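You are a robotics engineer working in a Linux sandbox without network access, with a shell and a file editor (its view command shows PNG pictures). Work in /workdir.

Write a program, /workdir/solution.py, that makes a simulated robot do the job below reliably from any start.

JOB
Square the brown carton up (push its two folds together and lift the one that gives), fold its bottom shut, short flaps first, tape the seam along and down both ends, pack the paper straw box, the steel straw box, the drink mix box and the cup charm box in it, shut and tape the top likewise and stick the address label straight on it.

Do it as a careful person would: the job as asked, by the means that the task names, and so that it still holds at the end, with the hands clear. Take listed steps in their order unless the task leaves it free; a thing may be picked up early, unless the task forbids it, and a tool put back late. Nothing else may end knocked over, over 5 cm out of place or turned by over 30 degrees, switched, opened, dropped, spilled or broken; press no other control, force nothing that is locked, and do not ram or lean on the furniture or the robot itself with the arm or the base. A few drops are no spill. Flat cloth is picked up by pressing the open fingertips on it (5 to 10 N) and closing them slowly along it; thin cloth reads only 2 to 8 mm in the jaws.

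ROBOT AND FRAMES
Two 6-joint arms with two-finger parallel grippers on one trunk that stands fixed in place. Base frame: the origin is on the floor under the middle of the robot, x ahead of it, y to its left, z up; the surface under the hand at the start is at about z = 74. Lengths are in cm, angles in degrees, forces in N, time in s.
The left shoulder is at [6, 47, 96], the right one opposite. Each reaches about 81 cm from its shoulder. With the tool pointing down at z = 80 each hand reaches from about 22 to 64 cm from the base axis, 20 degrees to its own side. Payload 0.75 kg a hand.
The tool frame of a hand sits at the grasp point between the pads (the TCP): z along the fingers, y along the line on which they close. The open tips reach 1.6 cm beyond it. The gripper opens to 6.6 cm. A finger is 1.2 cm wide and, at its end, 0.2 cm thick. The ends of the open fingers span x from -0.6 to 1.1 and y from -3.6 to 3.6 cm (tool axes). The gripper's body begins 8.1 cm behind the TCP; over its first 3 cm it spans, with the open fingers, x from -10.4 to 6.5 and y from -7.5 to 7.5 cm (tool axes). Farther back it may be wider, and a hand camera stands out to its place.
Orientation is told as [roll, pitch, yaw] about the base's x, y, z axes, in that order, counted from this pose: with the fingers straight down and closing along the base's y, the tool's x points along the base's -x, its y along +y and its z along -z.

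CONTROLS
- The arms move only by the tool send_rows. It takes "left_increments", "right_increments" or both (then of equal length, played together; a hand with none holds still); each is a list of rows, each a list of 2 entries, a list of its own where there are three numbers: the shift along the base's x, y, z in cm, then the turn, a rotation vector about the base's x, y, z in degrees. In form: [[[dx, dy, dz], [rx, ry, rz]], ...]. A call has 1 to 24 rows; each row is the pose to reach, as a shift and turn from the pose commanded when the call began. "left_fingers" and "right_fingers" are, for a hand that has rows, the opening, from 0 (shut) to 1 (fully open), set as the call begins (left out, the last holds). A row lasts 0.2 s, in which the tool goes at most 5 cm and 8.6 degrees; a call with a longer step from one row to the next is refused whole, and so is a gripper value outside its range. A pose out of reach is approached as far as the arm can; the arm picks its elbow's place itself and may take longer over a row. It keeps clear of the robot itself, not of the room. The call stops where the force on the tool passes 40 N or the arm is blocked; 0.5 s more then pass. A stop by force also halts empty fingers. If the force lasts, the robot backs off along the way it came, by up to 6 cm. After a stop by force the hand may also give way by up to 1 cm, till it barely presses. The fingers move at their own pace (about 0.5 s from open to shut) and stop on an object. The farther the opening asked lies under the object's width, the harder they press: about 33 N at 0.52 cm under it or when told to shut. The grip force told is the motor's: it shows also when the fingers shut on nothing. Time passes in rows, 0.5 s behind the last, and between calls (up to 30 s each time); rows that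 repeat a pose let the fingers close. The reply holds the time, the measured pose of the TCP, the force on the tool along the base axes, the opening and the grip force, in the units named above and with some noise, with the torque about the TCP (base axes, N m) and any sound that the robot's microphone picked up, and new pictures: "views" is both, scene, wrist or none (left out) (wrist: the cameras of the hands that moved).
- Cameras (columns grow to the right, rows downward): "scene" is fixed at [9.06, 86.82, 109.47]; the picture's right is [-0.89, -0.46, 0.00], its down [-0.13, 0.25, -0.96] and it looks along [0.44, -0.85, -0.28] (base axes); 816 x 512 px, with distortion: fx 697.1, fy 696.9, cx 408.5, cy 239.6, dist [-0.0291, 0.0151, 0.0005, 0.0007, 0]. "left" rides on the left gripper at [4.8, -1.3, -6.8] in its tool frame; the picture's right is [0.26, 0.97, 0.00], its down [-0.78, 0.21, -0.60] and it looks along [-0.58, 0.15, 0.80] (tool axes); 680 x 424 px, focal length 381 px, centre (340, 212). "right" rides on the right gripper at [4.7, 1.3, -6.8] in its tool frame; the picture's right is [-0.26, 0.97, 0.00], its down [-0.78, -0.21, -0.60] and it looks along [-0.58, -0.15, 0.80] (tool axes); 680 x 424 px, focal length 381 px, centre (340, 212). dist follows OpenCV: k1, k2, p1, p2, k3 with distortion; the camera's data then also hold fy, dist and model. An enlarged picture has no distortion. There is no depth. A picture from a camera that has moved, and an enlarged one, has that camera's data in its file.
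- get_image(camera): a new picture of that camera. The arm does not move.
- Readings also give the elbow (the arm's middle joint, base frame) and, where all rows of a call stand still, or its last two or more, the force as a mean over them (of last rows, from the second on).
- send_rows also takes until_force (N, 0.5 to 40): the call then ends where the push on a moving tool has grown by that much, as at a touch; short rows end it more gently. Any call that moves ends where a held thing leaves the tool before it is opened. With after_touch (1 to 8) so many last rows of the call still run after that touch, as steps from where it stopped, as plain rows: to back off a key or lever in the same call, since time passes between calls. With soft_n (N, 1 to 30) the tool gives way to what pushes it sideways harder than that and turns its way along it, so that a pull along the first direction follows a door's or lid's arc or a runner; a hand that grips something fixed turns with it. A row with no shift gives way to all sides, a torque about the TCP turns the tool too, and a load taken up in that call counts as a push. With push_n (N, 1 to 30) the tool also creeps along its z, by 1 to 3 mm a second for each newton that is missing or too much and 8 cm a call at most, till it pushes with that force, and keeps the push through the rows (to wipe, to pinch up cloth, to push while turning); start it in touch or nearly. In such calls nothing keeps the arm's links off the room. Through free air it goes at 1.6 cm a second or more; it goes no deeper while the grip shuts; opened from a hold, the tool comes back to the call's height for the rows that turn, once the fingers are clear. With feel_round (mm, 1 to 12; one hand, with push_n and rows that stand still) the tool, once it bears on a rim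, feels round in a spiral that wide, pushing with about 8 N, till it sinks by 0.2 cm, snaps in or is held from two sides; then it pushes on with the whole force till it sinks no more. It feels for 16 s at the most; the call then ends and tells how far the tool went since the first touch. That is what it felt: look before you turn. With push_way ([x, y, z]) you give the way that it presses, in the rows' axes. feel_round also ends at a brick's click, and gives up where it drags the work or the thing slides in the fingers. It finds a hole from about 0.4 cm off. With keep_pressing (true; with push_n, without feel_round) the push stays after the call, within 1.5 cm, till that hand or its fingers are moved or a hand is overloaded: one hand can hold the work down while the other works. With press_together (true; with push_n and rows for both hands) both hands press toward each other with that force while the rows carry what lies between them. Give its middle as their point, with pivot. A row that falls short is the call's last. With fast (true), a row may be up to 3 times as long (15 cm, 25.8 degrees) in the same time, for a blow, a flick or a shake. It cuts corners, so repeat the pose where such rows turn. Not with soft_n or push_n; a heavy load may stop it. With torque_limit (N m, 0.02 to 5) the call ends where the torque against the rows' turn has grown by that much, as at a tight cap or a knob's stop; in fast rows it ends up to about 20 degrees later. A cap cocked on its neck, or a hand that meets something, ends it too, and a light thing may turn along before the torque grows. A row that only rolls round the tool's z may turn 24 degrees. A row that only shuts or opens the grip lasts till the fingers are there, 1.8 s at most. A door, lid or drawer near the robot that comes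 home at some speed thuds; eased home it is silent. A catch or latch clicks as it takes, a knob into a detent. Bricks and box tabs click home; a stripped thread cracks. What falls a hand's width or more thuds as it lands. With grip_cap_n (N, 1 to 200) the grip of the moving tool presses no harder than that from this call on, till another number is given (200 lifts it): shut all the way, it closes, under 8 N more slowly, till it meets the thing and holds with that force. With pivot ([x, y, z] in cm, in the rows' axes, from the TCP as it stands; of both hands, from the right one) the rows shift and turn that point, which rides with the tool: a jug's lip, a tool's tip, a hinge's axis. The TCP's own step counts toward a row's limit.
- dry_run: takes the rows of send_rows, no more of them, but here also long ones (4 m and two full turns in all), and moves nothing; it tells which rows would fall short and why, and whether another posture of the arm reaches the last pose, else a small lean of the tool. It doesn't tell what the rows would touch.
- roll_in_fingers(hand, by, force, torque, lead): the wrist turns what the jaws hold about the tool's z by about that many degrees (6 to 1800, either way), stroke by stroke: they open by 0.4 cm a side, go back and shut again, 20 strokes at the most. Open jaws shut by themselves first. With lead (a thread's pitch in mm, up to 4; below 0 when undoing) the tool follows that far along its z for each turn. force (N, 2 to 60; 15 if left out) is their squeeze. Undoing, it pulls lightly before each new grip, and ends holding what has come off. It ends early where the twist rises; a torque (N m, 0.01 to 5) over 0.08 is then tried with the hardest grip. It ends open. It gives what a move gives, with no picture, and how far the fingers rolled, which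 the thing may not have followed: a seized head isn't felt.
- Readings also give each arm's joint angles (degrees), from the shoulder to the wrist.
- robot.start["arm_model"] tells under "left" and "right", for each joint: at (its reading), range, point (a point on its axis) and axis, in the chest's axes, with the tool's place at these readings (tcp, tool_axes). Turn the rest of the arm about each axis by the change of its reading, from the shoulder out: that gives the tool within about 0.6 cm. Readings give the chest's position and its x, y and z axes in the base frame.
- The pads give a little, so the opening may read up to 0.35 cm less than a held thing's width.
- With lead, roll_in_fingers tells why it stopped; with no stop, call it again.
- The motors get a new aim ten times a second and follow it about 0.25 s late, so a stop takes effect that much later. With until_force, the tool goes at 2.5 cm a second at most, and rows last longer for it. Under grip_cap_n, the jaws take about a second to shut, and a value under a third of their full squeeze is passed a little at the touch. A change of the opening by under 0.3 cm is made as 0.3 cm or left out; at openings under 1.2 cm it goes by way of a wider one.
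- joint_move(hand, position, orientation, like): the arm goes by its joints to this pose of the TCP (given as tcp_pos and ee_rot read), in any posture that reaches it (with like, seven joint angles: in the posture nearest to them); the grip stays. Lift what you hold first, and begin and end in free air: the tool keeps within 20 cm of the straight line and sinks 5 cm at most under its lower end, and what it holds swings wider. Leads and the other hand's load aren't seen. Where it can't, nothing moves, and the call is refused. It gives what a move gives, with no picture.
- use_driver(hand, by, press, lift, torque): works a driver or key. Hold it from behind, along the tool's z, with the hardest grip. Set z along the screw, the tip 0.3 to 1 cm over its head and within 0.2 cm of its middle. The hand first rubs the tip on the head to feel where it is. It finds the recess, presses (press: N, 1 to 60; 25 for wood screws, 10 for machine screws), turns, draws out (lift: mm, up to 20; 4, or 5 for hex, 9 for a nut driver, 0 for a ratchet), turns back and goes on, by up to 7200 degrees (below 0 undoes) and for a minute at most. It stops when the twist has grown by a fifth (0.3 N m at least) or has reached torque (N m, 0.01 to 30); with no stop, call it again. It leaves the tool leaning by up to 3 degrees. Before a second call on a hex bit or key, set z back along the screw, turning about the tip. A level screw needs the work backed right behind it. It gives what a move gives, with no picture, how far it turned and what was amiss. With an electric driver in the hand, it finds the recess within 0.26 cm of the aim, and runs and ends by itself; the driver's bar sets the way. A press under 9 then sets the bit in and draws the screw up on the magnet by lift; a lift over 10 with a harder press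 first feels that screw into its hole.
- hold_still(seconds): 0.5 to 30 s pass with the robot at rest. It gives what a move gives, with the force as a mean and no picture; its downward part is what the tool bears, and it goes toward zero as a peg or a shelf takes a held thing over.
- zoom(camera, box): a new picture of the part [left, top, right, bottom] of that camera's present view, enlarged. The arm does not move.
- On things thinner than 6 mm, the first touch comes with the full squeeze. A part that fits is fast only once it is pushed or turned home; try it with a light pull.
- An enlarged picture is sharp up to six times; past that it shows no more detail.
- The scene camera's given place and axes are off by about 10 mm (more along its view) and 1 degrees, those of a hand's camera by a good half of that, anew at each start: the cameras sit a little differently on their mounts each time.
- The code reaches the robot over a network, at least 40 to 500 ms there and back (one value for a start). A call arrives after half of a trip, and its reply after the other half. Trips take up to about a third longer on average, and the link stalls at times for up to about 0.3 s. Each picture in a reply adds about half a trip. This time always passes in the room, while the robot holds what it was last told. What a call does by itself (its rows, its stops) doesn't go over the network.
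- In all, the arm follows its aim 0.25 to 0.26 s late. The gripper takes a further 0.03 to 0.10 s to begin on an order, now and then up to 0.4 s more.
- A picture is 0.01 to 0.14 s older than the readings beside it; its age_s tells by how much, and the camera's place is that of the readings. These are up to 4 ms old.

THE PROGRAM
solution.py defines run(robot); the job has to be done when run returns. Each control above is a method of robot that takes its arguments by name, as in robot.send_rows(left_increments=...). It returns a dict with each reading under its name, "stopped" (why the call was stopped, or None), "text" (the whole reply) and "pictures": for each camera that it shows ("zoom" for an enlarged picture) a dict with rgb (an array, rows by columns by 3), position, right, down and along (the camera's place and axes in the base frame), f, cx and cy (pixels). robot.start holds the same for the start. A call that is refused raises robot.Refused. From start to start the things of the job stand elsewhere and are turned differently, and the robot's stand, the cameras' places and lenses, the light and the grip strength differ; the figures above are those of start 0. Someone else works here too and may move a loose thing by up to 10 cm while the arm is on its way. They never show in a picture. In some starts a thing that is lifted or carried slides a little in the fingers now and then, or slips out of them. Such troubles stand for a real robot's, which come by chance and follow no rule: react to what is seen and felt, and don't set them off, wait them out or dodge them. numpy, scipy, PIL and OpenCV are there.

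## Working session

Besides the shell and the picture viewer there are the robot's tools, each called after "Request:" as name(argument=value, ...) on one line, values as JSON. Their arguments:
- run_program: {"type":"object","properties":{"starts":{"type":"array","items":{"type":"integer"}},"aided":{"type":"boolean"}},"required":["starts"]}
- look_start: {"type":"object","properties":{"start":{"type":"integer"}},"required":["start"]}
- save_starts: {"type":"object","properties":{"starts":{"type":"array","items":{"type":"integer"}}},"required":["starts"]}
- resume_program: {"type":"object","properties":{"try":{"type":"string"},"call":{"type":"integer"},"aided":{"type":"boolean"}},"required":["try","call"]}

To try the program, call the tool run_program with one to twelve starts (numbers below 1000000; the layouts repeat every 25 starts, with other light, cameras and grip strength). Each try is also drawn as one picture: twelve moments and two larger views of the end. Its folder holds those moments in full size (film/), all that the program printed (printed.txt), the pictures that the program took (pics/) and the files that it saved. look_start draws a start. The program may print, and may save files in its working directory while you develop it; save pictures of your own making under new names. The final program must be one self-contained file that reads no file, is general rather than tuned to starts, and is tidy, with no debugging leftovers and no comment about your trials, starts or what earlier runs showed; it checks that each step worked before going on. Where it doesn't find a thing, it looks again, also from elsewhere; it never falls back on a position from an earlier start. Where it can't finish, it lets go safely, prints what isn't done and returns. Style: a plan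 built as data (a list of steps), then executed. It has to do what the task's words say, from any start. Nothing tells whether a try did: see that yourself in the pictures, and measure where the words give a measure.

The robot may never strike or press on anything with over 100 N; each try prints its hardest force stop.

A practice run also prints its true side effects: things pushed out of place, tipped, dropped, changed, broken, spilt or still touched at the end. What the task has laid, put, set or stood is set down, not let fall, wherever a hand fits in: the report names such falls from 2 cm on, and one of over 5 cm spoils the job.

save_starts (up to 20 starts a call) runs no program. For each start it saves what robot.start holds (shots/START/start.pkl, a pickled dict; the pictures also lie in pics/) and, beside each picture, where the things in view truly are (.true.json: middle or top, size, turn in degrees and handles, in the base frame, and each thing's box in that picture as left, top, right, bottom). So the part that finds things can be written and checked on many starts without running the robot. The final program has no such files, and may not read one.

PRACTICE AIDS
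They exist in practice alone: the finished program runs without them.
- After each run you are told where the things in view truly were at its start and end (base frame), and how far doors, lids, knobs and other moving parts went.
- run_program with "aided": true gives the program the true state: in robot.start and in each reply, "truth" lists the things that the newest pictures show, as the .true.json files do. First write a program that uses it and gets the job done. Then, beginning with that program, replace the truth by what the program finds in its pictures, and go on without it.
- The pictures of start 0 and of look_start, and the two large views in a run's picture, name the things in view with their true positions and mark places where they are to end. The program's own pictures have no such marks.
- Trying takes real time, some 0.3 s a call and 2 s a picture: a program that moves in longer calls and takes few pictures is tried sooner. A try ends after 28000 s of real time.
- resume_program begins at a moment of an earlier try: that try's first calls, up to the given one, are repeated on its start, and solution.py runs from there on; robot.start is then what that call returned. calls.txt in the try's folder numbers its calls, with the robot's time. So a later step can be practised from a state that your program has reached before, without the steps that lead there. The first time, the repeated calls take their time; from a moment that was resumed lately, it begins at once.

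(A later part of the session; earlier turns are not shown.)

```bash
cd /workdir && cat dev/p4_eyes.py dev/p5_job.py dev/p9_plan.py
```

```text
# ---------------------------------------------------------------- looking

PARK = {"left": Pose((30, 46, 108), TOOL_DOWN), "right": Pose((30, -46, 108), TOOL_DOWN)}
SIDE = {"left": 1, "right": -1}
OTHER = {"left": "right", "right": "left"}


def heading_of(direction):
    return atand(direction[1], direction[0])


class Eyes:
    """Takes pictures with the hands' cameras and calibrates the arms by them."""

    def __init__(self, rig):
        self.rig, self.white = rig, {}

    def shoot(self, hand):
        arm, picture = self.rig.arms[hand], self.rig.robot.get_image(camera=hand)["pictures"][hand]
        joints = inverse(hand, camera_pose(picture) @ arm.mount.inv(), arm.read_joints)
        pose = forward(hand, joints + arm.error) @ arm.mount @ arm.mount_error
        view = View(picture["rgb"], Camera(pose, picture["f"], vec(picture["cx"], picture["cy"]) - 0.5), self.white.get(hand))
        view.hand, view.joints = hand, joints
        self.white[hand] = view.white
        return view

    def viewpoints(self, hand, target, heading, dip, distance, rolls=range(0, 360, 20)):
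        """Tool poses, with their joint angles, from which the camera sees the target between the open fingers."""
        along = vec(cosd(heading) * cosd(dip), sind(heading) * cosd(dip), -sind(dip))
        for roll in rolls:
            axes = aim(along, vec(-sind(heading), cosd(heading), 0)) @ turn(Z, roll) @ turn(X, -6)
            pose = Pose(target - distance * along, axes) @ self.rig.arms[hand].mount.inv()
            if self.rig.in_reach(hand, pose):
                for joints in postures(hand, pose):
                    if joint_margin(joints) > 12 and abs(joints[4]) > 25:
                        yield pose, joints

    def look(self, hand, target, heading, dip, distance, **limits):
        """A picture from the given side and steepness, or from the nearest to them that the arm can reach."""
        arm = self.rig.arms[hand]
        easy = heading_of(target - SHOULDER[hand])
        for share in np.linspace(0, 1, 6):
            towards = heading + share * wrap(easy - heading)
            choice = [(np.abs(joints - arm.joints).max() + 200 * (joints[4] < 0), pose) for pose, joints
                      in self.viewpoints(hand, target, towards, dip + share * (50 - dip), distance, **limits)
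                      if (pose @ HAND_OUTLINE)[:, 2].min() > TABLE + 9]
            if choice:
                self.rig.travel(**{hand: min(choice, key=lambda entry: entry[0])[1]}, gaps={hand: FULL_GAP})
                return self.shoot(hand)
        raise Trouble(f"the {hand} hand cannot get to look there")

    def spread_viewpoints(self, hand, target, count):
        """Viewpoints whose wrist angles differ as much as possible."""
        pool = [(pose, joints) for heading in range(-150, 180, 30) for dip, distance in ((42, 44), (58, 38), (78, 41))
                for pose, joints in self.viewpoints(hand, target, heading, dip, distance)
                if joints[4] > 0 and np.abs(joints[3:]).max() < 125 and pose.p[0] < 58 and pose.p[2] > TABLE + 21
                and (pose @ HAND_OUTLINE)[:, 2].min() > TABLE + 17]
        angles = np.array([joints * vec(1.5, 1.5, 1.5, 1, 1.5, 0.7) for _, joints in pool])
        picked = [np.argmax(angles[:, 5])]
        while len(picked) < count:
            picked.append(np.argmax(np.linalg.norm(angles[:, None] - angles[picked], axis=2).min(axis=1)))
        return [pool[k][0] for k in sorted(picked, key=lambda k: angles[k, 5])]

    def calibrate(self, pose):
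        """Find each arm's joint and camera errors from many views of the flat carton that lies near a pose."""
        views = []
        for hand in HANDS:
            for viewpoint in self.spread_viewpoints(hand, pose.p, 7):
                self.rig.travel(**{hand: viewpoint})
                views.append(self.shoot(hand))
            self.rig.travel(**{hand: PARK[hand]})

        def cameras(numbers):
            errors = dict(zip(HANDS, numbers[:24].reshape(2, 12)))
            for view in views:
                error = errors[view.hand]
                eye = forward(view.hand, view.joints + error[6:]) @ self.rig.arms[view.hand].mount
                yield Camera(eye @ Pose(error[:3], turn(error[3:6])), view.camera.focus, view.camera.centre)

        def build(numbers):
            blocks = flat_carton(slid(pose, numbers[24:])).blocks()
            return [(camera, blocks) for camera in cameras(numbers)]

        marks = vec((8, 12, 1), (-8, 12, 1), (8, -12, 1), (-8, -12, 1))
        seen = [view.camera.project(slide([view], flat_carton(pose).blocks(), pose, 6, 8) @ marks) for view in views]
        spread = vec(*[0.4, 0.4, 0.8, 0.35, 0.35, 0.35, 1, 1, 1, 2.5, 2.5, 2.5] * 2, 4, 4, 6)

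        def misses(numbers):
            points = slid(pose, numbers[24:]) @ marks
            pixels = [camera.project(points) - wanted for camera, wanted in zip(cameras(numbers), seen)]
            return np.concatenate([np.ravel(pixels) / 8, numbers / spread])

        rough = optimize.least_squares(misses, np.zeros(27), loss="soft_l1", x_scale=spread, max_nfev=12).x
        numbers, doubt, support = fit_edges(views, build, np.zeros(27), spread, rough, (20, 14, 10, 7, 5, 3, 3))
        dbg('cal', numbers=numbers, doubt=doubt, support=support, views=views, built=build(numbers))  # DEV
        if support < 0.75:
            raise Trouble("the pictures of the flat carton do not agree")
        for hand, error in zip(HANDS, numbers[:24].reshape(2, 12)):
            self.rig.arms[hand].calibrate(error)
        return slid(pose, numbers[24:])


# ---------------------------------------------------------------- keeping track of the things

class Bench:
    """What is known of the things on the table, and how it is found out."""

    def __init__(self, robot):
        self.rig = Rig(robot)
        self.eyes = Eyes(self.rig)
        self.carton = self.gun = self.gun_home = self.label = None
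        self.held = None  # the name of what is being carried
        self.hold, self.droop = None, 0.0  # how the gun or the label hangs in the right hand
        self.goods, self.goods_edge = {}, np.inf  # where the boxes were last seen, and how far to the left they begin

    def search(self, what, hand, blocks_at, pose, sights, reach, swing, least=0.6):
        """Look for a thing from one (heading, dip, distance) after another until it is found."""
        for sight in sights:
            view = self.eyes.look(hand, pose.p, *sight)
            found, _, support = place([view], blocks_at, pose, reach, swing)
            dbg(what, pose=found, support=support, views=[view], built=[(view.camera, blocks_at(found))])  # DEV
            if support > least:
                return found
        raise Trouble(f"the {what} was not found")

    def calibrate(self):
        self.rig.travel(**PARK, gaps=dict(left=FULL_GAP, right=FULL_GAP))
        sights = [(-50, 62, 50), (-70, 55, 52), (-30, 55, 52)]
        rough = self.search("flat carton", "left", lambda pose: flat_carton(pose).blocks(), level((46, -7, TABLE), 0),
                            sights, 20, 36, least=0.25)
        self.carton = flat_carton(self.eyes.calibrate(rough))

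    def survey(self):
        middle = self.carton.pose.p
        self.label = self.find_label(level((middle[0] + 9, middle[1] - 24, FEEDER_TOP), 0))
        self.rig.right_limit = self.label.p[1] - 44
        self.gun = self.find_gun(level((self.label.p[0] - 9, self.label.p[1] - 17, TABLE + GUN_REST), 0))
        self.rig.travel(right=PARK["right"])
        for name, (size, _) in GOODS.items():
            self.goods[name] = level((middle[0], middle[1] + 40, TRAY_FLOOR + size[2] / 2), 0)
        self.find_goods(list(GOODS))
        self.goods_edge = min(pose.p[1] for pose in self.goods.values())
        self.rig.travel(left=PARK["left"])

    def find_label(self, near):
        sights = [(20, 70, 36), (0, 55, 34), (50, 60, 38)]
        return self.search("label", "right", label_blocks, near, sights, 14, 30)

    def find_gun(self, near):
        sights = [(0, 78, 38), (-30, 60, 38), (30, 60, 42)]
        return self.search("tape gun", "right", gun_blocks, near, sights, 14, 36)

    def find_goods(self, names):
        """Find boxes near where they were last seen; a box that glare or a finger hides gets another look."""
        missing = list(names)
        for sight in [(0, 72, 36), (-45, 58, 36), (45, 58, 36), (0, 50, 40)]:
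            view = self.eyes.look("left", np.mean([self.goods[name].p for name in missing], axis=0), *sight)
            for name in list(missing):
                pose, _, support = place([view], partial(goods_blocks, name), self.goods[name], 18, 36)
                dbg(name, pose=pose, support=support, views=[view], built=[(view.camera, goods_blocks(name, pose))])  # DEV
                if support > 0.55:
                    self.goods[name] = pose
                    missing.remove(name)
            if not missing:
                return
        raise Trouble(f"the {missing[0]} was not found")

    def hover(self, hand, blocks_at, pose, standoff, find):
        """Bring the open hand to its standoff at a thing, which may be moved meanwhile, and return the thing's pose."""
        for _ in range(3):
            self.rig.travel(**{hand: standoff(pose)}, gaps={hand: FULL_GAP})
            view = self.eyes.shoot(hand)
            found, _, support = place([view], blocks_at, pose, 11, 6)
            dbg('hover', pose=found, support=support, views=[view], built=[(view.camera, blocks_at(found))])  # DEV
            if support > 0.35 and np.all(pose.gap(found) < vec(1.5, 6)):
                return found
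            before, pose = pose, find(pose)
            if np.all(before.gap(pose) < vec(0.7, 4)):
                self.rig.travel(**{hand: standoff(pose)})
                return pose
        raise Trouble("a thing does not stay where it is")

    def set_carton(self, carton):
        self.carton = carton
        self.rig.ceiling = max(FEEDER_TOP, *((b.pose @ (CORNERS * b.half))[:, 2].max() for b in carton.blocks())) + 2.5

    def find_carton(self, loose=(), hands=HANDS):
        """Look at the carton from both sides, and from elsewhere while the pictures leave doubt."""
        guesses = [(self.carton, 3, 8), (self.carton, 12, 30)]
        if abs(self.carton.pose.r[2, 2]) < 0.5:
            guesses += [(self.carton.opened(opening), 8, 18) for opening in (2, 25, 40, 55, 70, 85)]
        best, views = (None, 0), []
        for heading, dip in [(55, 52), (30, 62), (80, 45)]:
            for hand in hands:
                views.append(self.eyes.look(hand, self.carton.pose.p, -SIDE[hand] * heading, dip, 48))
            for guess in guesses:
                best = max(best, fit_carton(views, *guess, loose), key=lambda fit: fit[1])
                sure = best[1] > (0.47 if np.all(self.carton.pose.gap(best[0].pose) < vec(2, 6)) else 0.6)
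                if sure:
                    break
            dbg('carton', carton=best[0], support=best[1], views=views, built=[(v.camera, best[0].blocks()) for v in views])  # DEV
            if sure:
                break
        if best[1] < 0.38:
            raise Trouble("the carton was not found")
        self.set_carton(best[0])

    def carton_is_there(self):
        """A glance from where the hands stand. If the carton has been moved, it is looked for anew."""
        free = [hand for hand in HANDS if self.rig.arms[hand].gap > FULL_GAP - 0.5]
        views = [self.eyes.shoot(hand) for hand in free]
        for reach, enough in ((0, 0.4), (11, 0.25)):
            carton, support = fit_carton(views, self.carton, reach, 0)
            dbg('glance', carton=carton, support=support, views=views, built=[(v.camera, carton.blocks()) for v in views])  # DEV
            if support > enough and np.all(self.carton.pose.gap(carton.pose) < vec(1.2, 4)):
                return True
        self.find_carton(hands=free)
        return False

    def approach(self, standoffs, gaps):
        """Bring the hands to the poses that standoffs() gives for the carton, which may be moved meanwhile."""
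        for attempt in range(3):
            before, goals = self.carton.pose, standoffs()
            self.rig.travel(**goals, gaps={hand: FULL_GAP for hand in goals})
            if self.carton_is_there():
                break
            if np.all(before.gap(self.carton.pose) < vec(1, 4)):
                self.rig.travel(**standoffs())
                break
        else:
            raise Trouble("the carton does not stay where it is")
        self.rig.grip(rows=2, **gaps)


# ---------------------------------------------------------------- the plan

def shutting(end, y):
    return [(f"fold the {end} shut", [("slide_carton", y, 6), ("fold_short_flaps", end), ("fold_long_flaps", end), ("crease_long_flaps", end)]),
            (f"tape the {end}", [("slide_carton", -18), ("take_gun",), ("tack_seam", end), ("tape_seam",), ("put_gun",), ("check_tape",)])]


# Stages and their steps. A stage that goes wrong is begun anew; its steps pass over what they find done.
PLAN = [
    ("find the things", [("calibrate",), ("survey",)]),
    ("square the carton up", [("align",), ("open_carton",), ("square_carton",)]),
    ("stand it bottom up", [("stand_carton",)]),
    *shutting("bottom", -5),
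    ("turn it over", [("turn_over",)]),
    ("spread its top flaps", [("splay_flaps",)]),
    *[(f"pack the {name}", [("pack", name)]) for name in STOWAGE],
    *shutting("top", -2),
    ("stick the label on", [("take_label",), ("sight_label",), ("stick_label",)]),
    ("press the label down", [("press_label",), ("check_label",)]),
]
ATTEMPTS = 3


class Job(Labelling):
    """Carries the plan out."""

    def withdraw(self):
        """Let go of the card, back the hands out of the work and lay down what they carry."""
        rig = self.rig
        if self.held == "gun" and rig.right.gap < 1 or self.held in GOODS and rig.left.gap < 3:
            self.held = rig.right.load = None
        busy = "left" if self.held in GOODS else self.held and "right"
        for hand, arm in rig.arms.items():
            pose = Pose(arm.goal.p, arm.goal.r)
            if hand != busy and (pose @ HAND_OUTLINE)[:, 2].min() < rig.ceiling:
                rig.move(**{hand: pose}, gaps={hand: min(arm.gap + 1.5, FULL_GAP)}, rest=2, grip_cap_n=200)
                pose = pose @ Pose(-5 * Z)
            rig.move(**{hand: [pose, rig.lifted(arm, pose)]}, step=2)
        if self.held == "gun":
            rig.travel(left=PARK["left"])
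            self.put_gun()

    def review(self):
        """See how the carton is now."""
        if self.carton:
            standing = abs(self.carton.pose.r[2, 2]) > 0.9
            upper = "top" if self.carton.pose.r[2, 2] > 0 else "bottom"
            self.find_carton([(wall, upper) for wall in WALLS if standing], ["left"] if self.held else HANDS)

    def do_stage(self, steps):
        for attempt in range(ATTEMPTS):
            try:
                if attempt:
                    self.withdraw()
                    self.review()
                for name, *arguments in steps:
                    if dev_step(self, name, arguments): continue  # DEV
                    getattr(self, name)(*arguments)
                return True
            except (Trouble, self.rig.robot.Refused) as trouble:
                print(f"  {trouble}")
                dev_trouble(self, trouble)  # DEV
        return False

    def finish(self):
        try:
            self.withdraw()
            self.rig.travel(**PARK)
        except (Trouble, self.rig.robot.Refused) as trouble:
            print(f"The hands are not parked: {trouble}.")


def run(robot):
    job, undone = Job(robot), [name for name, _ in PLAN]
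    for name, steps in PLAN:
        if dev_stage(name): undone.remove(name); continue  # DEV
        print(name)
        if not job.do_stage(steps):
            break
        undone.remove(name)
    job.finish()
    print("Not done: " + "; ".join(undone) + "." if undone else "The job is done.")
```

```bash
cd /workdir && cat dev/p6_fold.py
```

```text
# ---------------------------------------------------------------- squaring and folding the carton

RIGHT_FOLD = -LENGTH / 2 - WIDTH


class Folding(Bench):
    """The steps that give the carton its shape."""

    def work_place(self, y, z, axes):
        """Where the standing carton is worked on: in reach of both arms, short of the label's feeder."""
        return Pose((np.clip(self.label.p[0] - 15, 36.5, 39), y, TABLE + z), axes)

    def align(self):
        """Slide the flat carton, caged by its bottom flaps, square to the robot and away from the feeder."""
        def cage(at, room, height, force=0):
            left = at_tip(vec(-8.3, LENGTH / 2 - BOARD + 0.7 + room, height), lean(-Y, 4))
            right = at_tip(vec(-8.3, RIGHT_FOLD + BOARD - 0.7 - room, height), lean(X, 16, -Y))
            down = -1.0 * Z * (height == 0)
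            return dict(left=Push(at @ left, down - force * at.r[:, 1]), right=Push(at @ right, down + force * at.r[:, 1]))

        rig = self.rig
        goal = level((np.clip(self.label.p[0] - 14, 39, 44), min(self.label.p[1] + 37.5, self.goods_edge - 19.5), TABLE), 0)
        for _ in range(3):
            if self.carton.opening > 18 or np.all(goal.gap(self.carton.footing()) < vec(2, 5)):
                return
            self.approach(lambda: cage(self.carton.footing(), 1.5, 13), dict(left=5.3, right=0))
            footing = self.carton.footing()
            rig.move(**cage(footing, 1.5, 2), rest=1)
            rig.settle(*HANDS)
            rig.move(**cage(footing, 1.5, 0), step=1.5)
            rig.move(**cage(footing, 0, 0, 8), step=1)
            rig.move(**cage(goal, 0, 0, 8), step=1, spin=2.5, rest=2)
            rig.move(**cage(goal, 1.2, 1), step=1.5)
            rig.move(**cage(goal, 1.5, 13))
            self.set_carton(self.carton.moved(goal @ footing.inv() @ self.carton.pose))
            self.find_carton()
        raise Trouble("the flat carton does not slide into place")

    def open_carton(self):
        """Push the two folds together and lift the right one, which gives once the fingers lie flush on the folds."""
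        def left(force, tilt, room=0.0, lift=0.0):
            tips = at_tip(vec(0, LENGTH / 2 + 1.1 + room, lift), lean(-Y, tilt, -Y))
            return Push(at @ tips, at.r @ vec(0, -force, -3 * (lift == 0)))

        def right(force, tilt, angle=0.0, room=0.0, lift=0.0):
            fold = vec(0, -LENGTH / 2, lift + 1.1 * sind(tilt)) + turn(X, -angle) @ vec(0, -WIDTH - 0.2 - room, 0)
            return Push(at @ at_tip(fold, lean(Y, tilt)), at.r @ vec(0, force, -3 * (angle == lift == 0)))

        def standoffs():
            nonlocal at
            at = self.carton.footing()
            return dict(left=left(0, 10, 2, 12), right=right(0, 24, 0, 2, 12))

        def span():
            return np.linalg.norm(rig.left.pose @ (TIP * Z) - rig.right.pose @ (TIP * Z))

        rig, at = self.rig, None
        if self.carton.opening > 18:
            return
        self.approach(standoffs, dict(left=5.3, right=5.3))
        before = at
        for force, tilt, other in [(29, 12, 30), (32, 17, 34), (32, 10, 27), (33, 20, 33)]:
            rig.move(left=left(0, tilt, 1.7, 0.7), right=right(0, other, 0, 1.7, 0.7), rest=1)
            rig.settle(*HANDS)
            rig.move(left=[left(0, tilt, 1.2), left(0, tilt, -1), left(12, tilt, -0.6)],
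                     right=[right(0, other, 0, 1.2), right(0, other, 0, -1), right(12, other, 0, -0.6)], step=0.8, rest=1)
            flat = span()
            if flat < LENGTH + WIDTH + 0.1:
                raise Trouble("a fingertip has slid over a fold")
            rig.move(right=right(14, other, 9), step=0.5)
            rig.move(left=[left(force, tilt + change) for change in (0, 3, -3, 0)], step=0.5, spin=1.2,
                     right=[right(force, other + change, angle) for change, angle in ((0, 10), (3, 11), (-3, 12), (0, 14))])
            rig.move(left=left(14, tilt), right=[right(22, other - 3, 22), right(14, 22, 38)], step=0.8, rest=1)
            print('span',force,flat,span())  # DEV
            if span() < flat - 0.9:
                break
            rig.move(left=[left(10, tilt), left(0, tilt, 1, 0.2)], right=[right(10, other, 2), right(0, other, 0, 1, 0.2)], step=1)
        else:
            raise Trouble("the carton has not opened")
        at = level((48.5, min(at.p[1], max(self.label.p[1] + 35, 6)), TABLE), 0)
        rig.move(left=left(11, 30, 0, 0.1), right=right(11, 22, 55, 0, -1), step=1.5, spin=4)
        rig.move(right=[right(11, 22, angle, 0, -1.5) for angle in (65, 74)], step=1.5, rest=8)
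        rig.move(left=left(0, 22, 0.3, 5), right=right(0, 22, 38, 2), step=1.5)
        rig.move(left=left(0, 20, 3.5, 17), right=right(0, 22, 38, 2.5, 10))
        self.set_carton(self.carton.moved(at @ before.inv() @ self.carton.pose).opened(30))
        self.find_carton()
        if self.carton.opening < 18:
            raise Trouble("the carton has not stayed open")

    def square_carton(self):
        """With the front flap pinned down, push the walls past square so that they spring back to it."""
        def pin(x, z):
            return at_tip(vec(x, -2.2, z), lean(turn(Z, -9) @ X, 49))

        def push(angle, room=0.0):
            tilt = np.interp(angle, [30, 80, 130], [24, 35, 45])
            fold = vec(-1.2, -LENGTH / 2 - room, BOARD) + turn(X, -angle) @ vec(0, -WIDTH - 0.2, 0)
            slope = min(tilt - FLANK, 90 - angle)
            return at_tip(fold + np.interp(angle, [30, 80], [3.4, 2.8]) * vec(0, sind(slope), -cosd(slope)), lean(Y, tilt))

        rig = self.rig
        if self.carton.opening > 78:
            return
        self.approach(lambda: dict(left=self.carton.footing() @ pin(-13, 16),
                                   right=self.carton.footing() @ push(self.carton.opening, 1.8) + 14 * Z), dict(left=0.8, right=4))
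        at, first = self.carton.footing(), int(self.carton.opening)
        rig.move(left=at @ pin(-12.8, 2.2), right=at @ push(first, 1.8), rest=1)
        rig.settle("left")
        rig.move(left=[at @ pin(-10.2, 1.6), Push(at @ pin(-10.2, 0.8), -14 * Z)], step=1.5, rest=1)
        rig.move(right=[Push(at @ push(angle), at.r @ vec(0, sind(angle), cosd(angle)) * angle / 18)
                        for angle in np.linspace(first, 137, 22)], step=1.5, rest=15)
        rig.move(right=[at @ push(angle) for angle in range(132, 68, -4)], step=1.2)
        rig.move(left=[at @ pin(-10.2, 1.6), at @ pin(-13, 2.5), at @ pin(-13.5, 17)], right=at @ push(70, 3) + 9 * Z, step=2.5)
        self.set_carton(self.carton.opened(85))
        self.find_carton()
        if self.carton.opening < 78:
            raise Trouble("the carton is not square")

    def stand_carton(self):
        """Take the lying carton by its upper bottom flap and stand it on its top flaps."""
        def pinch(back=0, lift=0, dip=0.25):
            flap, side = self.carton.flap("back", "bottom"), self.carton.pose.r[:, 0]
            axes = aim(-flap.r[:, 2] - 0.8 * side - dip * Z, -flap.r[:, 2] - dip * Z)
            return Pose(flap @ vec(0, 0, 6) + side - back * axes[:, 2] + lift * Z, axes)

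        rig = self.rig
        if self.carton.pose.r[2, 2] < -0.9:
            return
        self.approach(lambda: dict(left=pinch(5, 10)), dict(left=4.5))
        rig.travel(right=PARK["right"])
        rig.move(left=pinch(4.2), rest=1)
        rig.settle("left")
        rig.move(left=[pinch(), pinch(dip=0)], step=2, rest=1)
        rig.grip(left=0)
        if rig.left.gap < 0.1:
            raise Trouble("the flap is not between the fingers")
        hold = self.carton.pose.inv() @ pinch(dip=0)
        goal = self.work_place(-5, HEIGHT / 2 + FLAP, np.column_stack([Y, X, -Z]))
        rig.move(left=sweep("left", rig.left.joints, hold, self.carton.pose + 11 * Z, goal + 6 * Z), step=2, spin=7.5)
        rig.move(left=[(goal + 2 * Z) @ hold, (goal - 0.4 * Z) @ hold], step=1, rest=1)
        rig.grip(left=4)
        rig.move(left=rig.left.goal @ Pose(-7 * Z))
        self.set_carton(self.carton.moved(goal))
        self.find_carton()

    def fold_short_flaps(self, end):
        """Push both at once, so that the carton stays, and far past level, since they spring back.

        Each push begins a little toward its fold, which keeps the carton square while the flaps enter.
        """
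        def push(wall, angle):
            tilt, aside = np.interp(angle, [0, 90, 130], [38, 32, 22]), np.interp(angle, [40, 100], [1.5, 0])
            point, away = self.carton.flap(wall, end, angle) @ vec(0, -0.3, 5), self.carton.upright().r[:, 0]
            point += away * (1.3 + (self.carton.pose.p - point) @ away) - aside * self.carton.wall(wall).r[:, 0]
            return at_tip(point, lean(self.carton.wall(wall).r[:, 1], tilt, -away))

        def both(angles, lift=0):
            return {hand: [push(wall, angle) + lift * Z for angle in angles] for hand, wall in zip(HANDS, walls)}

        rig, flaps = self.rig, [(wall, end) for wall in SHORT]
        walls = self.carton.sides()[:2]
        if min(self.carton.flaps[flap] for flap in flaps) > 68:
            return
        first = min(self.carton.flaps[flap] for flap in flaps) - 25
        self.approach(lambda: both([min(first, 0)], 10), dict(left=0, right=0))
        rig.move(**both([first]), rest=1)
        rig.settle(*HANDS)
        last = 150 if end == "bottom" else 145  # the goods lie under the top flaps
        rig.move(**both(np.linspace(first, last, 18)), step=1.5, rest=15)
        rig.move(**both(range(last, 54, -10)), step=2)
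        rig.move(**both([50], 8))
        self.set_carton(self.carton.bent(dict.fromkeys(flaps, 78)))
        self.find_carton(flaps)
        if min(self.carton.flaps[flap] for flap in flaps) < 65:
            raise Trouble("a short flap has sprung back")

    def fold_long_flaps(self, end):
        """One hand holds the short flaps under while the other turns a long flap over them; then the second one."""
        def pinch(hand, angle, back=0):
            flap, side = self.carton.flap(walls[hand], end, angle), SIDE[hand] * self.carton.upright().r[:, 1]
            axes = aim(-side - 0.25 * flap.r[:, 2], -flap.r[:, 2])
            return Pose(flap @ vec(0, 0, 4.6) + 9.8 * side - back * axes[:, 2], axes)

        def wedge(depth):
            top = self.carton.upright()
            return at_tip(top @ vec(2.6 * order - 0.3, 0, HEIGHT / 2 - BOARD / 2 - depth), aim(-Z, -top.r[:, 0]))

        def take(hand):
            rig.move(**{hand: pinch(hand, first[hand], 4)}, rest=1)
            rig.settle(hand)
            rig.move(**{hand: pinch(hand, first[hand])}, step=2, rest=1)
            rig.grip(**{hand: 0})
            if rig.arms[hand].gap < 0.1:
                raise Trouble("a long flap is not between the fingers")

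        def roll(hand, low, high):
            return [pinch(hand, angle) for angle in np.linspace(low, high, 10)]

        rig, order = self.rig, 1 if end == "bottom" else -1  # at the top, the right hand would meet the feeder on the far side
        walls = dict(zip(HANDS, self.carton.sides()[2:][::order]))
        first = {hand: self.carton.flaps[wall, end] for hand, wall in walls.items()}
        if min(first.values()) > 14:
            return
        self.approach(lambda: dict(left=[pinch("left", first["left"], 9) + 5 * Z] + roll("left", first["left"], 80),
                                   right=wedge(-10) - 5 * Y), dict(left=3.5))
        take("left")
        rig.move(right=wedge(-6), rest=1)
        rig.settle("right")
        rig.move(right=wedge(1.5), step=1.5, rest=1)
        rig.move(left=roll("left", first["left"], 50), rest=1)
        rig.move(right=[wedge(-5), wedge(-10) - 5 * Y], step=2)
        rig.move(left=roll("left", 50, 75))
        rig.travel(right=[pinch("right", first["right"], 8) + 4 * Z] + roll("right", first["right"], 80), gaps=dict(right=3.5))
        take("right")
        rig.move(right=roll("right", first["right"], 75), rest=12)
        rig.move(**{hand: roll(hand, 70, 45) for hand in HANDS})
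        rig.grip(left=3, right=3)
        rig.move(**{hand: pinch(hand, 45, 6) for hand in HANDS}, step=2)
        flaps = [(wall, end) for wall in LONG]
        self.set_carton(self.carton.bent({**dict.fromkeys(flaps, 42), **{(wall, end): 85 for wall in SHORT}}))
        self.find_carton(flaps)
        if min(self.carton.flaps[flap] for flap in flaps) < 14:
            raise Trouble("a long flap is not over the short ones")

    def over_ends(self):
        """Standoffs from which both cameras see the standing carton."""
        return {hand: self.carton.upright() @ at_tip(vec(0, 13 * side, 17), lean(-side * Y, 8)) for hand, side in SIDE.items()}

    def crease_long_flaps(self, end):
        """Press both long flaps flat, if they still gape wider than one open hand can hold."""
        def press(angles, lift=0, force=0):
            at = self.carton.upright()
            return {hand: [Push(at_tip(self.carton.flap(wall, end, angle) @ vec(0, -0.4, 4.6) + 3 * SIDE[hand] * at.r[:, 1] + lift * Z,
                                       at.r @ lean(-SIDE[hand] * Y, 42)), -force * Z) for angle in angles]
                    for hand, wall in zip(HANDS, self.carton.sides()[2:])}

        rig, flaps = self.rig, [(wall, end) for wall in LONG]
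        for attempt in range(3):
            first = min(self.carton.flaps[flap] for flap in flaps)
            if first > (38, 33, 33)[attempt]:
                return
            if attempt == 2:
                raise Trouble("the long flaps spring back too far")
            self.approach(self.over_ends, dict(left=0, right=0))
            rig.move(**press([first - 20], 5))
            rig.move(**press(np.linspace(first - 20, 90, 8)), step=1.5)
            rig.move(**press([92], force=12), rest=15)
            rig.move(**press(range(90, 19, -10)), step=2)
            rig.move(**press([20], 6))
            self.set_carton(self.carton.bent(dict.fromkeys(flaps, 42)))
            self.find_carton(flaps)
```

```bash
cd /workdir && cat dev/p7_tape.py
```

```text
# ---------------------------------------------------------------- taping

END, TOP = LENGTH / 2 + BOARD, HEIGHT / 2 + BOARD / 2  # the carton's outer faces, from its middle
GUN_GRASP = Pose((-7.7, -1.75, -0.3), aim(-Z, -X))
PAD = vec(0.55, 0, 0.8)  # the point of the tool about which a held thing swings
# The roller's way: y and z on the carton, the face's normal, the gun's slant, the force and the room left.
LEFT_LEG = [(END, 0.2, 0, 10, 0, 1), (END, 0.2, 0, 10, 0, 0.4), (END, 0.2, 0, 9, 7), (END, 0.2, 0, 9, 7), (END, 2.3, 0, 10, 7),
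            (END, 4.4, 0, 12, 7), (END, 4.6, 0, 13, 0, 0.8), (END, TOP, 50, 15, 0, 1.2), (10, TOP, 90, 17, 0, 0.7),
            (10, TOP, 90, 17, 10), (10, TOP, 90, 17, 10), (7, TOP, 90, 22, 10), (4, TOP, 90, 25, 10), (0, TOP, 90, 30, 10)]
MIDWAY = [(-1, TOP, 90, 40, 0, 1), (-1, TOP, 90, 40, 0, 0.5), (-1, TOP, 90, 40, 10), (-1, TOP, 90, 40, 10)]
RIGHT_LEG = [(-4, TOP, 90, 38, 10), (-7, TOP, 90, 40, 10), (-10.4, TOP, 90, 40, 10), (-10.4, TOP, 90, 40, 0, 1),
             (-END, TOP, 135, 48, 0, 2.2), (-END, 2.7, 180, 52, 0, 2.3), (-END, 3, 180, 54, 0, 0.8), (-END, 3.3, 180, 54, 7),
             (-END, 3.3, 180, 54, 7), (-END, 1.2, 180, 54, 7), (-END, -0.8, 180, 54, 7)]


def gun_hold(numbers):
    """The tool's pose in the gun's frame: a place, and turns about the gun's x, y (the swing in the fingers) and z."""
    return Pose(numbers[:3], turn(numbers[3:] * vec(1, 0, 1)) @ turn(Y, -numbers[4]) @ GUN_GRASP.r)


def fit_hold(views, tool, carton):
    """How the gun hangs in the fingers, with each picture aligned on the carton, and how well they bear that out."""
    def gun(numbers):
        return hanging_gun_blocks(tool @ gun_hold(numbers[:6]).inv())

    def build(numbers):
        blocks = gun(numbers) + carton.blocks()
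        return [(Camera(view.camera.pose + shift, view.camera.focus, view.camera.centre), blocks)
                for view, shift in zip(views, numbers[6:].reshape(-1, 3))]

    def overlap(numbers):
        return sum(view.slide_score(gun(numbers), tool.p, np.zeros((1, 3)))[0] for view in views)

    rough = max((vec(along, -1.6, -0.9, 0, swing, 0) for along in (-9, -11, -13) for swing in range(78, 140, 3)), key=overlap)
    shifts = np.ones(3 * len(views))
    numbers, _, support = fit_edges(views, build, vec(*rough, *0 * shifts), vec(1.5, 0.25, 0.6, 2, 5, 1.2, *0.4 * shifts))
    dbg('hold', numbers=numbers.round(1), support=support, views=views, built=build(numbers), score=round(overlap(numbers), 2))  # DEV
    return gun_hold(numbers[:6]), overlap(numbers) / len(views)


def gun_on(roller, slant):
    """The hanging gun with its roller at a point, the handle slanting toward the robot's right."""
    axes = turn(X, slant) @ np.column_stack([-Z, Y, X])
    return Pose(roller - axes @ GUN_ROLLER, axes)


def shows_tape(view, at, y, z, normal):
    """Whether the seam is more strongly coloured at (y, z) on the carton than the card on both sides of it."""
    points = at @ vec(*[(x, y, z) for x in (-5, -1.1, 1.1, 5)])
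    pixels = view.camera.project(points)[None]
    strength = sample(cv2.blur((view.chroma * np.exp(-1j * np.radians(COLOURS["tape"][0]))).real.astype(np.float32), (5, 5)), pixels)[0]
    facing = unit(view.camera.pose.p - points[1]) @ at.r @ normal > 0.25
    if facing: print(f'{strength[1:3].min():.2f}/{strength[[0, 3]].max():.2f}', end=' ')  # DEV
    return facing and strength[1:3].min() > max(0.3, 1.3 * strength[[0, 3]].max())


class Taping(Folding):
    """The steps with the tape gun."""

    def slide_carton(self, y, slack=1.5):
        """Take the standing carton between the open hands and slide it to its place, square to the robot.

        Only fingertips that stand square to a wall have a hold on it, so the hand with more room lies level.
        """
        def clamp(at, room, force=0, lift=0):
            return {hand: Push(at @ at_tip(vec(0, side * (END + room), 3 + lift), lean(-side * Y, 85 if hand == flat and not lift else 45)),
                               -side * force * at.r[:, 1]) for hand, side in SIDE.items()}

        rig, goal = self.rig, self.work_place(y, self.carton.pose.p[2] - TABLE, np.eye(3))
        for attempt in range(4):
            if np.all(goal.gap(self.carton.upright()) < vec(slack, 1 + 2 * slack)):
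                return
            if attempt == 3:
                raise Trouble("the carton does not slide into place")
            flat = "left" if max(y, self.carton.pose.p[1]) < self.goods_edge - 27 else "right"
            self.approach(lambda: clamp(self.carton.upright(), 4, lift=11), dict(left=FULL_GAP, right=FULL_GAP))
            at = self.carton.upright()
            rig.move(**clamp(at, 2), rest=1)
            rig.settle(*HANDS)
            rig.move(**clamp(at, 0), step=1)
            rig.move(**clamp(at, 0, 16), rest=1)
            rig.move(**clamp(goal, 0, 16), step=1.2, spin=2.5, rest=2)
            rig.move(**clamp(goal, 0), rest=1)
            rig.move(**clamp(goal, 2.5), step=1.5)
            rig.move(**clamp(goal, 4, lift=11))
            self.set_carton(self.carton.moved(goal @ at.inv() @ self.carton.pose))
            self.find_carton()

    def take_gun(self):
        """Raise the handle round the nose, so that the gun swings in the fingers till it hangs like a pen."""
        rig = self.rig
        self.gun = self.hover("right", gun_blocks, self.gun, lambda gun: gun @ GUN_GRASP + 15 * Z, self.find_gun)
        self.gun_home = self.gun_home or self.gun
        grasp, nose, across = self.gun @ GUN_GRASP, self.gun @ GUN_NOSE, self.gun.r[:, 1]
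        rig.move(right=grasp + 4.5 * Z, rest=1, gaps=dict(right=5))
        rig.settle("right")
        rig.move(right=grasp, step=2, rest=1)
        rig.grip(right=0)
        if not 1.6 < rig.right.gap < 2.8:
            raise Trouble("the gun's handle is not between the fingers")
        self.held, self.hold = "gun", gun_hold(vec(-9, -1.6, -0.9, 0, 110, 0))
        rig.move(right=[Pose(grasp.turned(turn(across, angle), nose).p, grasp.r) for angle in (15, 30, 45, 55)], step=1.5, rest=1)
        rig.right.load = (10 * Z, GUN_WEIGHT)
        high = rig.right.goal + 13 * Z - 10 * self.gun.r[:, 0]
        rig.move(right=[high, high.turned(turn(across, -40), high.p)], step=2, spin=4, rest=3)

    def put_gun(self):
        """Stand the nose where it lay and lower the handle round it, so that the gun swings back in the fingers."""
        def tilted(angle):
            return home.turned(turn(home.r[:, 1], angle), home @ GUN_NOSE) + 0.5 * sind(angle) * Z

        def lowered(angle):
            axes = first.toward(home @ GUN_GRASP, 1 - angle / 72).r
            return Pose(tilted(angle) @ (self.hold @ PAD) - axes @ PAD, axes)

        rig, home = self.rig, self.gun_home
        first = tilted(72) @ self.hold
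        rig.move(right=[first + max(12, rig.right.goal.p[2] - first.p[2]) * Z, first + 4 * Z], step=3, spin=5, rest=1)
        rig.settle("right")
        rig.move(right=first, step=1, rest=1)
        gsee(self, 'nose')  # DEV
        rig.right.load = None
        rig.move(right=[lowered(angle) for angle in range(64, -1, -8)], step=1.2, spin=4, rest=2)
        gsee(self, 'laid')  # DEV
        self.held = None
        rig.grip(right=5)
        rig.move(right=rig.right.goal + 14 * Z)
        self.gun = self.find_gun(home)
        if np.any(home.gap(self.gun) > vec(3.5, 20)):
            raise Trouble("the gun is not back in its place")

    def rolling(self, at, y, z, normal, slant, force=0, room=0):
        """The tool's goal for the roller on the carton at (y, z), whose face there looks `normal` degrees from left to up."""
        away = vec(0, cosd(normal), sind(normal))
        gun = at @ gun_on(vec(0, y, z) + (ROLLER_RADIUS + room) * away, slant)
        tool, push = gun @ self.hold, -force * at.r @ away
        twist = (np.cross(push, gun @ GUN_ROLLER - tool.p) + np.cross(GUN_WEIGHT * Z, gun @ GUN_ROLL - tool.p)) @ at.r[:, 0] / 100
        flex = np.sign(twist) * np.interp(abs(twist), [0.3, 0.8, 1.5], [0, 5.5, 6.3])
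        return Push(tool.turned(turn(at.r[:, 0], -flex), tool.p), push, self.hold.inv() @ GUN_ROLLER)

    def sight_gun(self, clearance):
        """Hold the gun over the seam and see from the left how it hangs."""
        rig, before = self.rig, self.carton.pose
        self.eyes.look("left", before.p, -55, 52, 48)
        if not self.carton_is_there() and np.any(before.gap(self.carton.pose) > vec(2, 6)):
            raise Trouble("the carton has left the place for taping")
        at = self.carton.upright()
        over = self.rolling(at, -3, TOP, 90, 35, room=clearance)
        rig.move(right=[rig.right.goal + max(0, over.p[2] + 2 - rig.right.goal.p[2]) * Z, over], step=3, spin=5, rest=2)
        views = []
        for heading, dip in [(-65, 30), (-88, 26), (-110, 28), (-80, 45), (-100, 40)]:
            views.append(self.eyes.look("left", at @ vec(0, -4, TOP + clearance + 3), heading, dip, 38, rolls=(-20, 0, 20, 160, 180, 200)))
            if len(views) > 2:
                hold, match = fit_hold(views, rig.right.pose, self.carton)
                if match > 0.2:
                    self.hold = hold
                    gsee(self, 'sighted')  # DEV
                    return
        raise Trouble("the gun is not seen in the hand")

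    def stroke(self, at, points):
        """Roll through points on the carton, making up at each for the soft arm's straying and for the face's true depth."""
        arm, strayed, depth = self.rig.right, 0.0, 0.0
        for y, z, normal, slant, force, *room in points:
            goal = self.rolling(at, y, z, normal, slant, force, *room)
            inward, depth = -at.r @ vec(0, cosd(normal), sind(normal)), depth if force else 0.0
            self.rig.move(right=Push(goal - strayed * at.r[:, 0] + depth * inward, goal.force, goal.point), step=0.7, spin=2.5, rest=1)
            miss = arm.pose @ goal.point - goal @ goal.point
            strayed = np.clip(strayed + 0.8 * miss @ at.r[:, 0], -2, 2)
            depth = np.clip(depth + 0.8 * (miss @ inward - depth), -1.5, 2) if force else 0.0
            gsee(self, f"{(round(y,1),round(z,1),force)} d={depth:.1f} {self.rig.heard[6:]}"); self.rig.heard = ''  # DEV

    def tear_off(self, at):
        """Draw the gun up from the right end until the tape parts at the blade."""
        self.rig.move(right=[self.rolling(at, -END, -0.8, 180, 52, room=2.5), self.rolling(at, -END, TOP + 4, 180, 40, room=5),
                             self.rolling(at, -END, TOP + 8, 180, 35, room=5)], step=1.2, spin=4, rest=1)
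        print('  heard', self.rig.heard); self.rig.heard = ''  # DEV

    def tack_seam(self, end):
        """With the long flaps held down, tape the right half of the seam, which keeps them shut."""
        def holder(height):
            return at @ at_tip(vec(0, 6.5, TOP + height), lean(-Y, 41))

        flaps = [(wall, end) for wall in LONG]
        if min(self.carton.flaps[flap] for flap in flaps) > 78:
            return
        self.sight_gun(8)
        rig, at = self.rig, self.carton.upright()
        rig.move(right=self.rolling(at, -7, TOP, 90, 42, room=8), spin=5)
        rig.travel(left=[holder(8.5), holder(0)])
        rig.settle("left")
        rig.move(left=[holder(0.3), Push(holder(0.3), -13 * Z)], step=1.2, rest=1)
        rig.move(right=self.rolling(at, -1, TOP, 90, 40, room=2.5), step=2)
        self.stroke(at, MIDWAY + RIGHT_LEG)
        self.tear_off(at)
        rig.move(left=[holder(0.3), holder(8.5)], step=1.5)
        self.set_carton(self.carton.bent({(wall, end): 90 for wall in WALLS}))
        self.find_carton(flaps, ["left"])
        if min(self.carton.flaps[flap] for flap in flaps) < 78:
            raise Trouble("the tape does not hold the flaps")

    def tape_seam(self):
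        """One strip up the left end, along the seam and down the right end, with the carton held beside the seam."""
        def holder(height):
            return at @ at_tip(vec(-5.5, 5, TOP + height), lean(turn(Z, -25) @ X, 47) @ turn(Z, 30))

        self.sight_gun(4)
        rig, at = self.rig, self.carton.upright()
        rig.move(right=self.rolling(at, -7, TOP, 90, 42, room=6), spin=5)
        rig.travel(left=[holder(5), holder(0)], gaps=dict(left=0))
        rig.settle("left")
        rig.move(left=[holder(0.7), Push(holder(0.7), -23 * Z)], step=1, rest=1)
        rig.move(right=[self.rolling(at, END, TOP, 90, 20, room=3), self.rolling(at, END, TOP, 0, 13, room=2.5),
                        self.rolling(at, END, 0.5, 0, 10, room=2)], step=2, spin=4)
        self.stroke(at, LEFT_LEG + RIGHT_LEG)
        self.tear_off(at)
        rig.move(left=[holder(0.7), holder(6)], step=1.5)

    def check_tape(self):
        """Look along the seam from both ends: it has to show the tape's colour all the way and down both walls."""
        self.find_carton()
        at = self.carton.upright()
        spots = [(y, TOP, Z) for y in range(-10, 11, 2)] + [(side * END, z, side * Y) for side in (-1, 1) for z in (4, 3, 2)]
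        for heading, dip in [(90, 42), (65, 32), (110, 55)]:
            for hand in HANDS:
                view = self.eyes.look(hand, at @ (3 * Z), -SIDE[hand] * heading, dip, 37)
                spots = [spot for spot in spots if not shows_tape(view, at, *spot)]
                print('  bare', hand, [(round(y), round(z)) for y, z, _ in spots]); view and cv2.imwrite(f"t{DEV['n']}.png", view.rgb[:, :, ::-1])  # DEV
            if not spots:
                return
        raise Trouble("the tape does not cover the seam and both ends")
```

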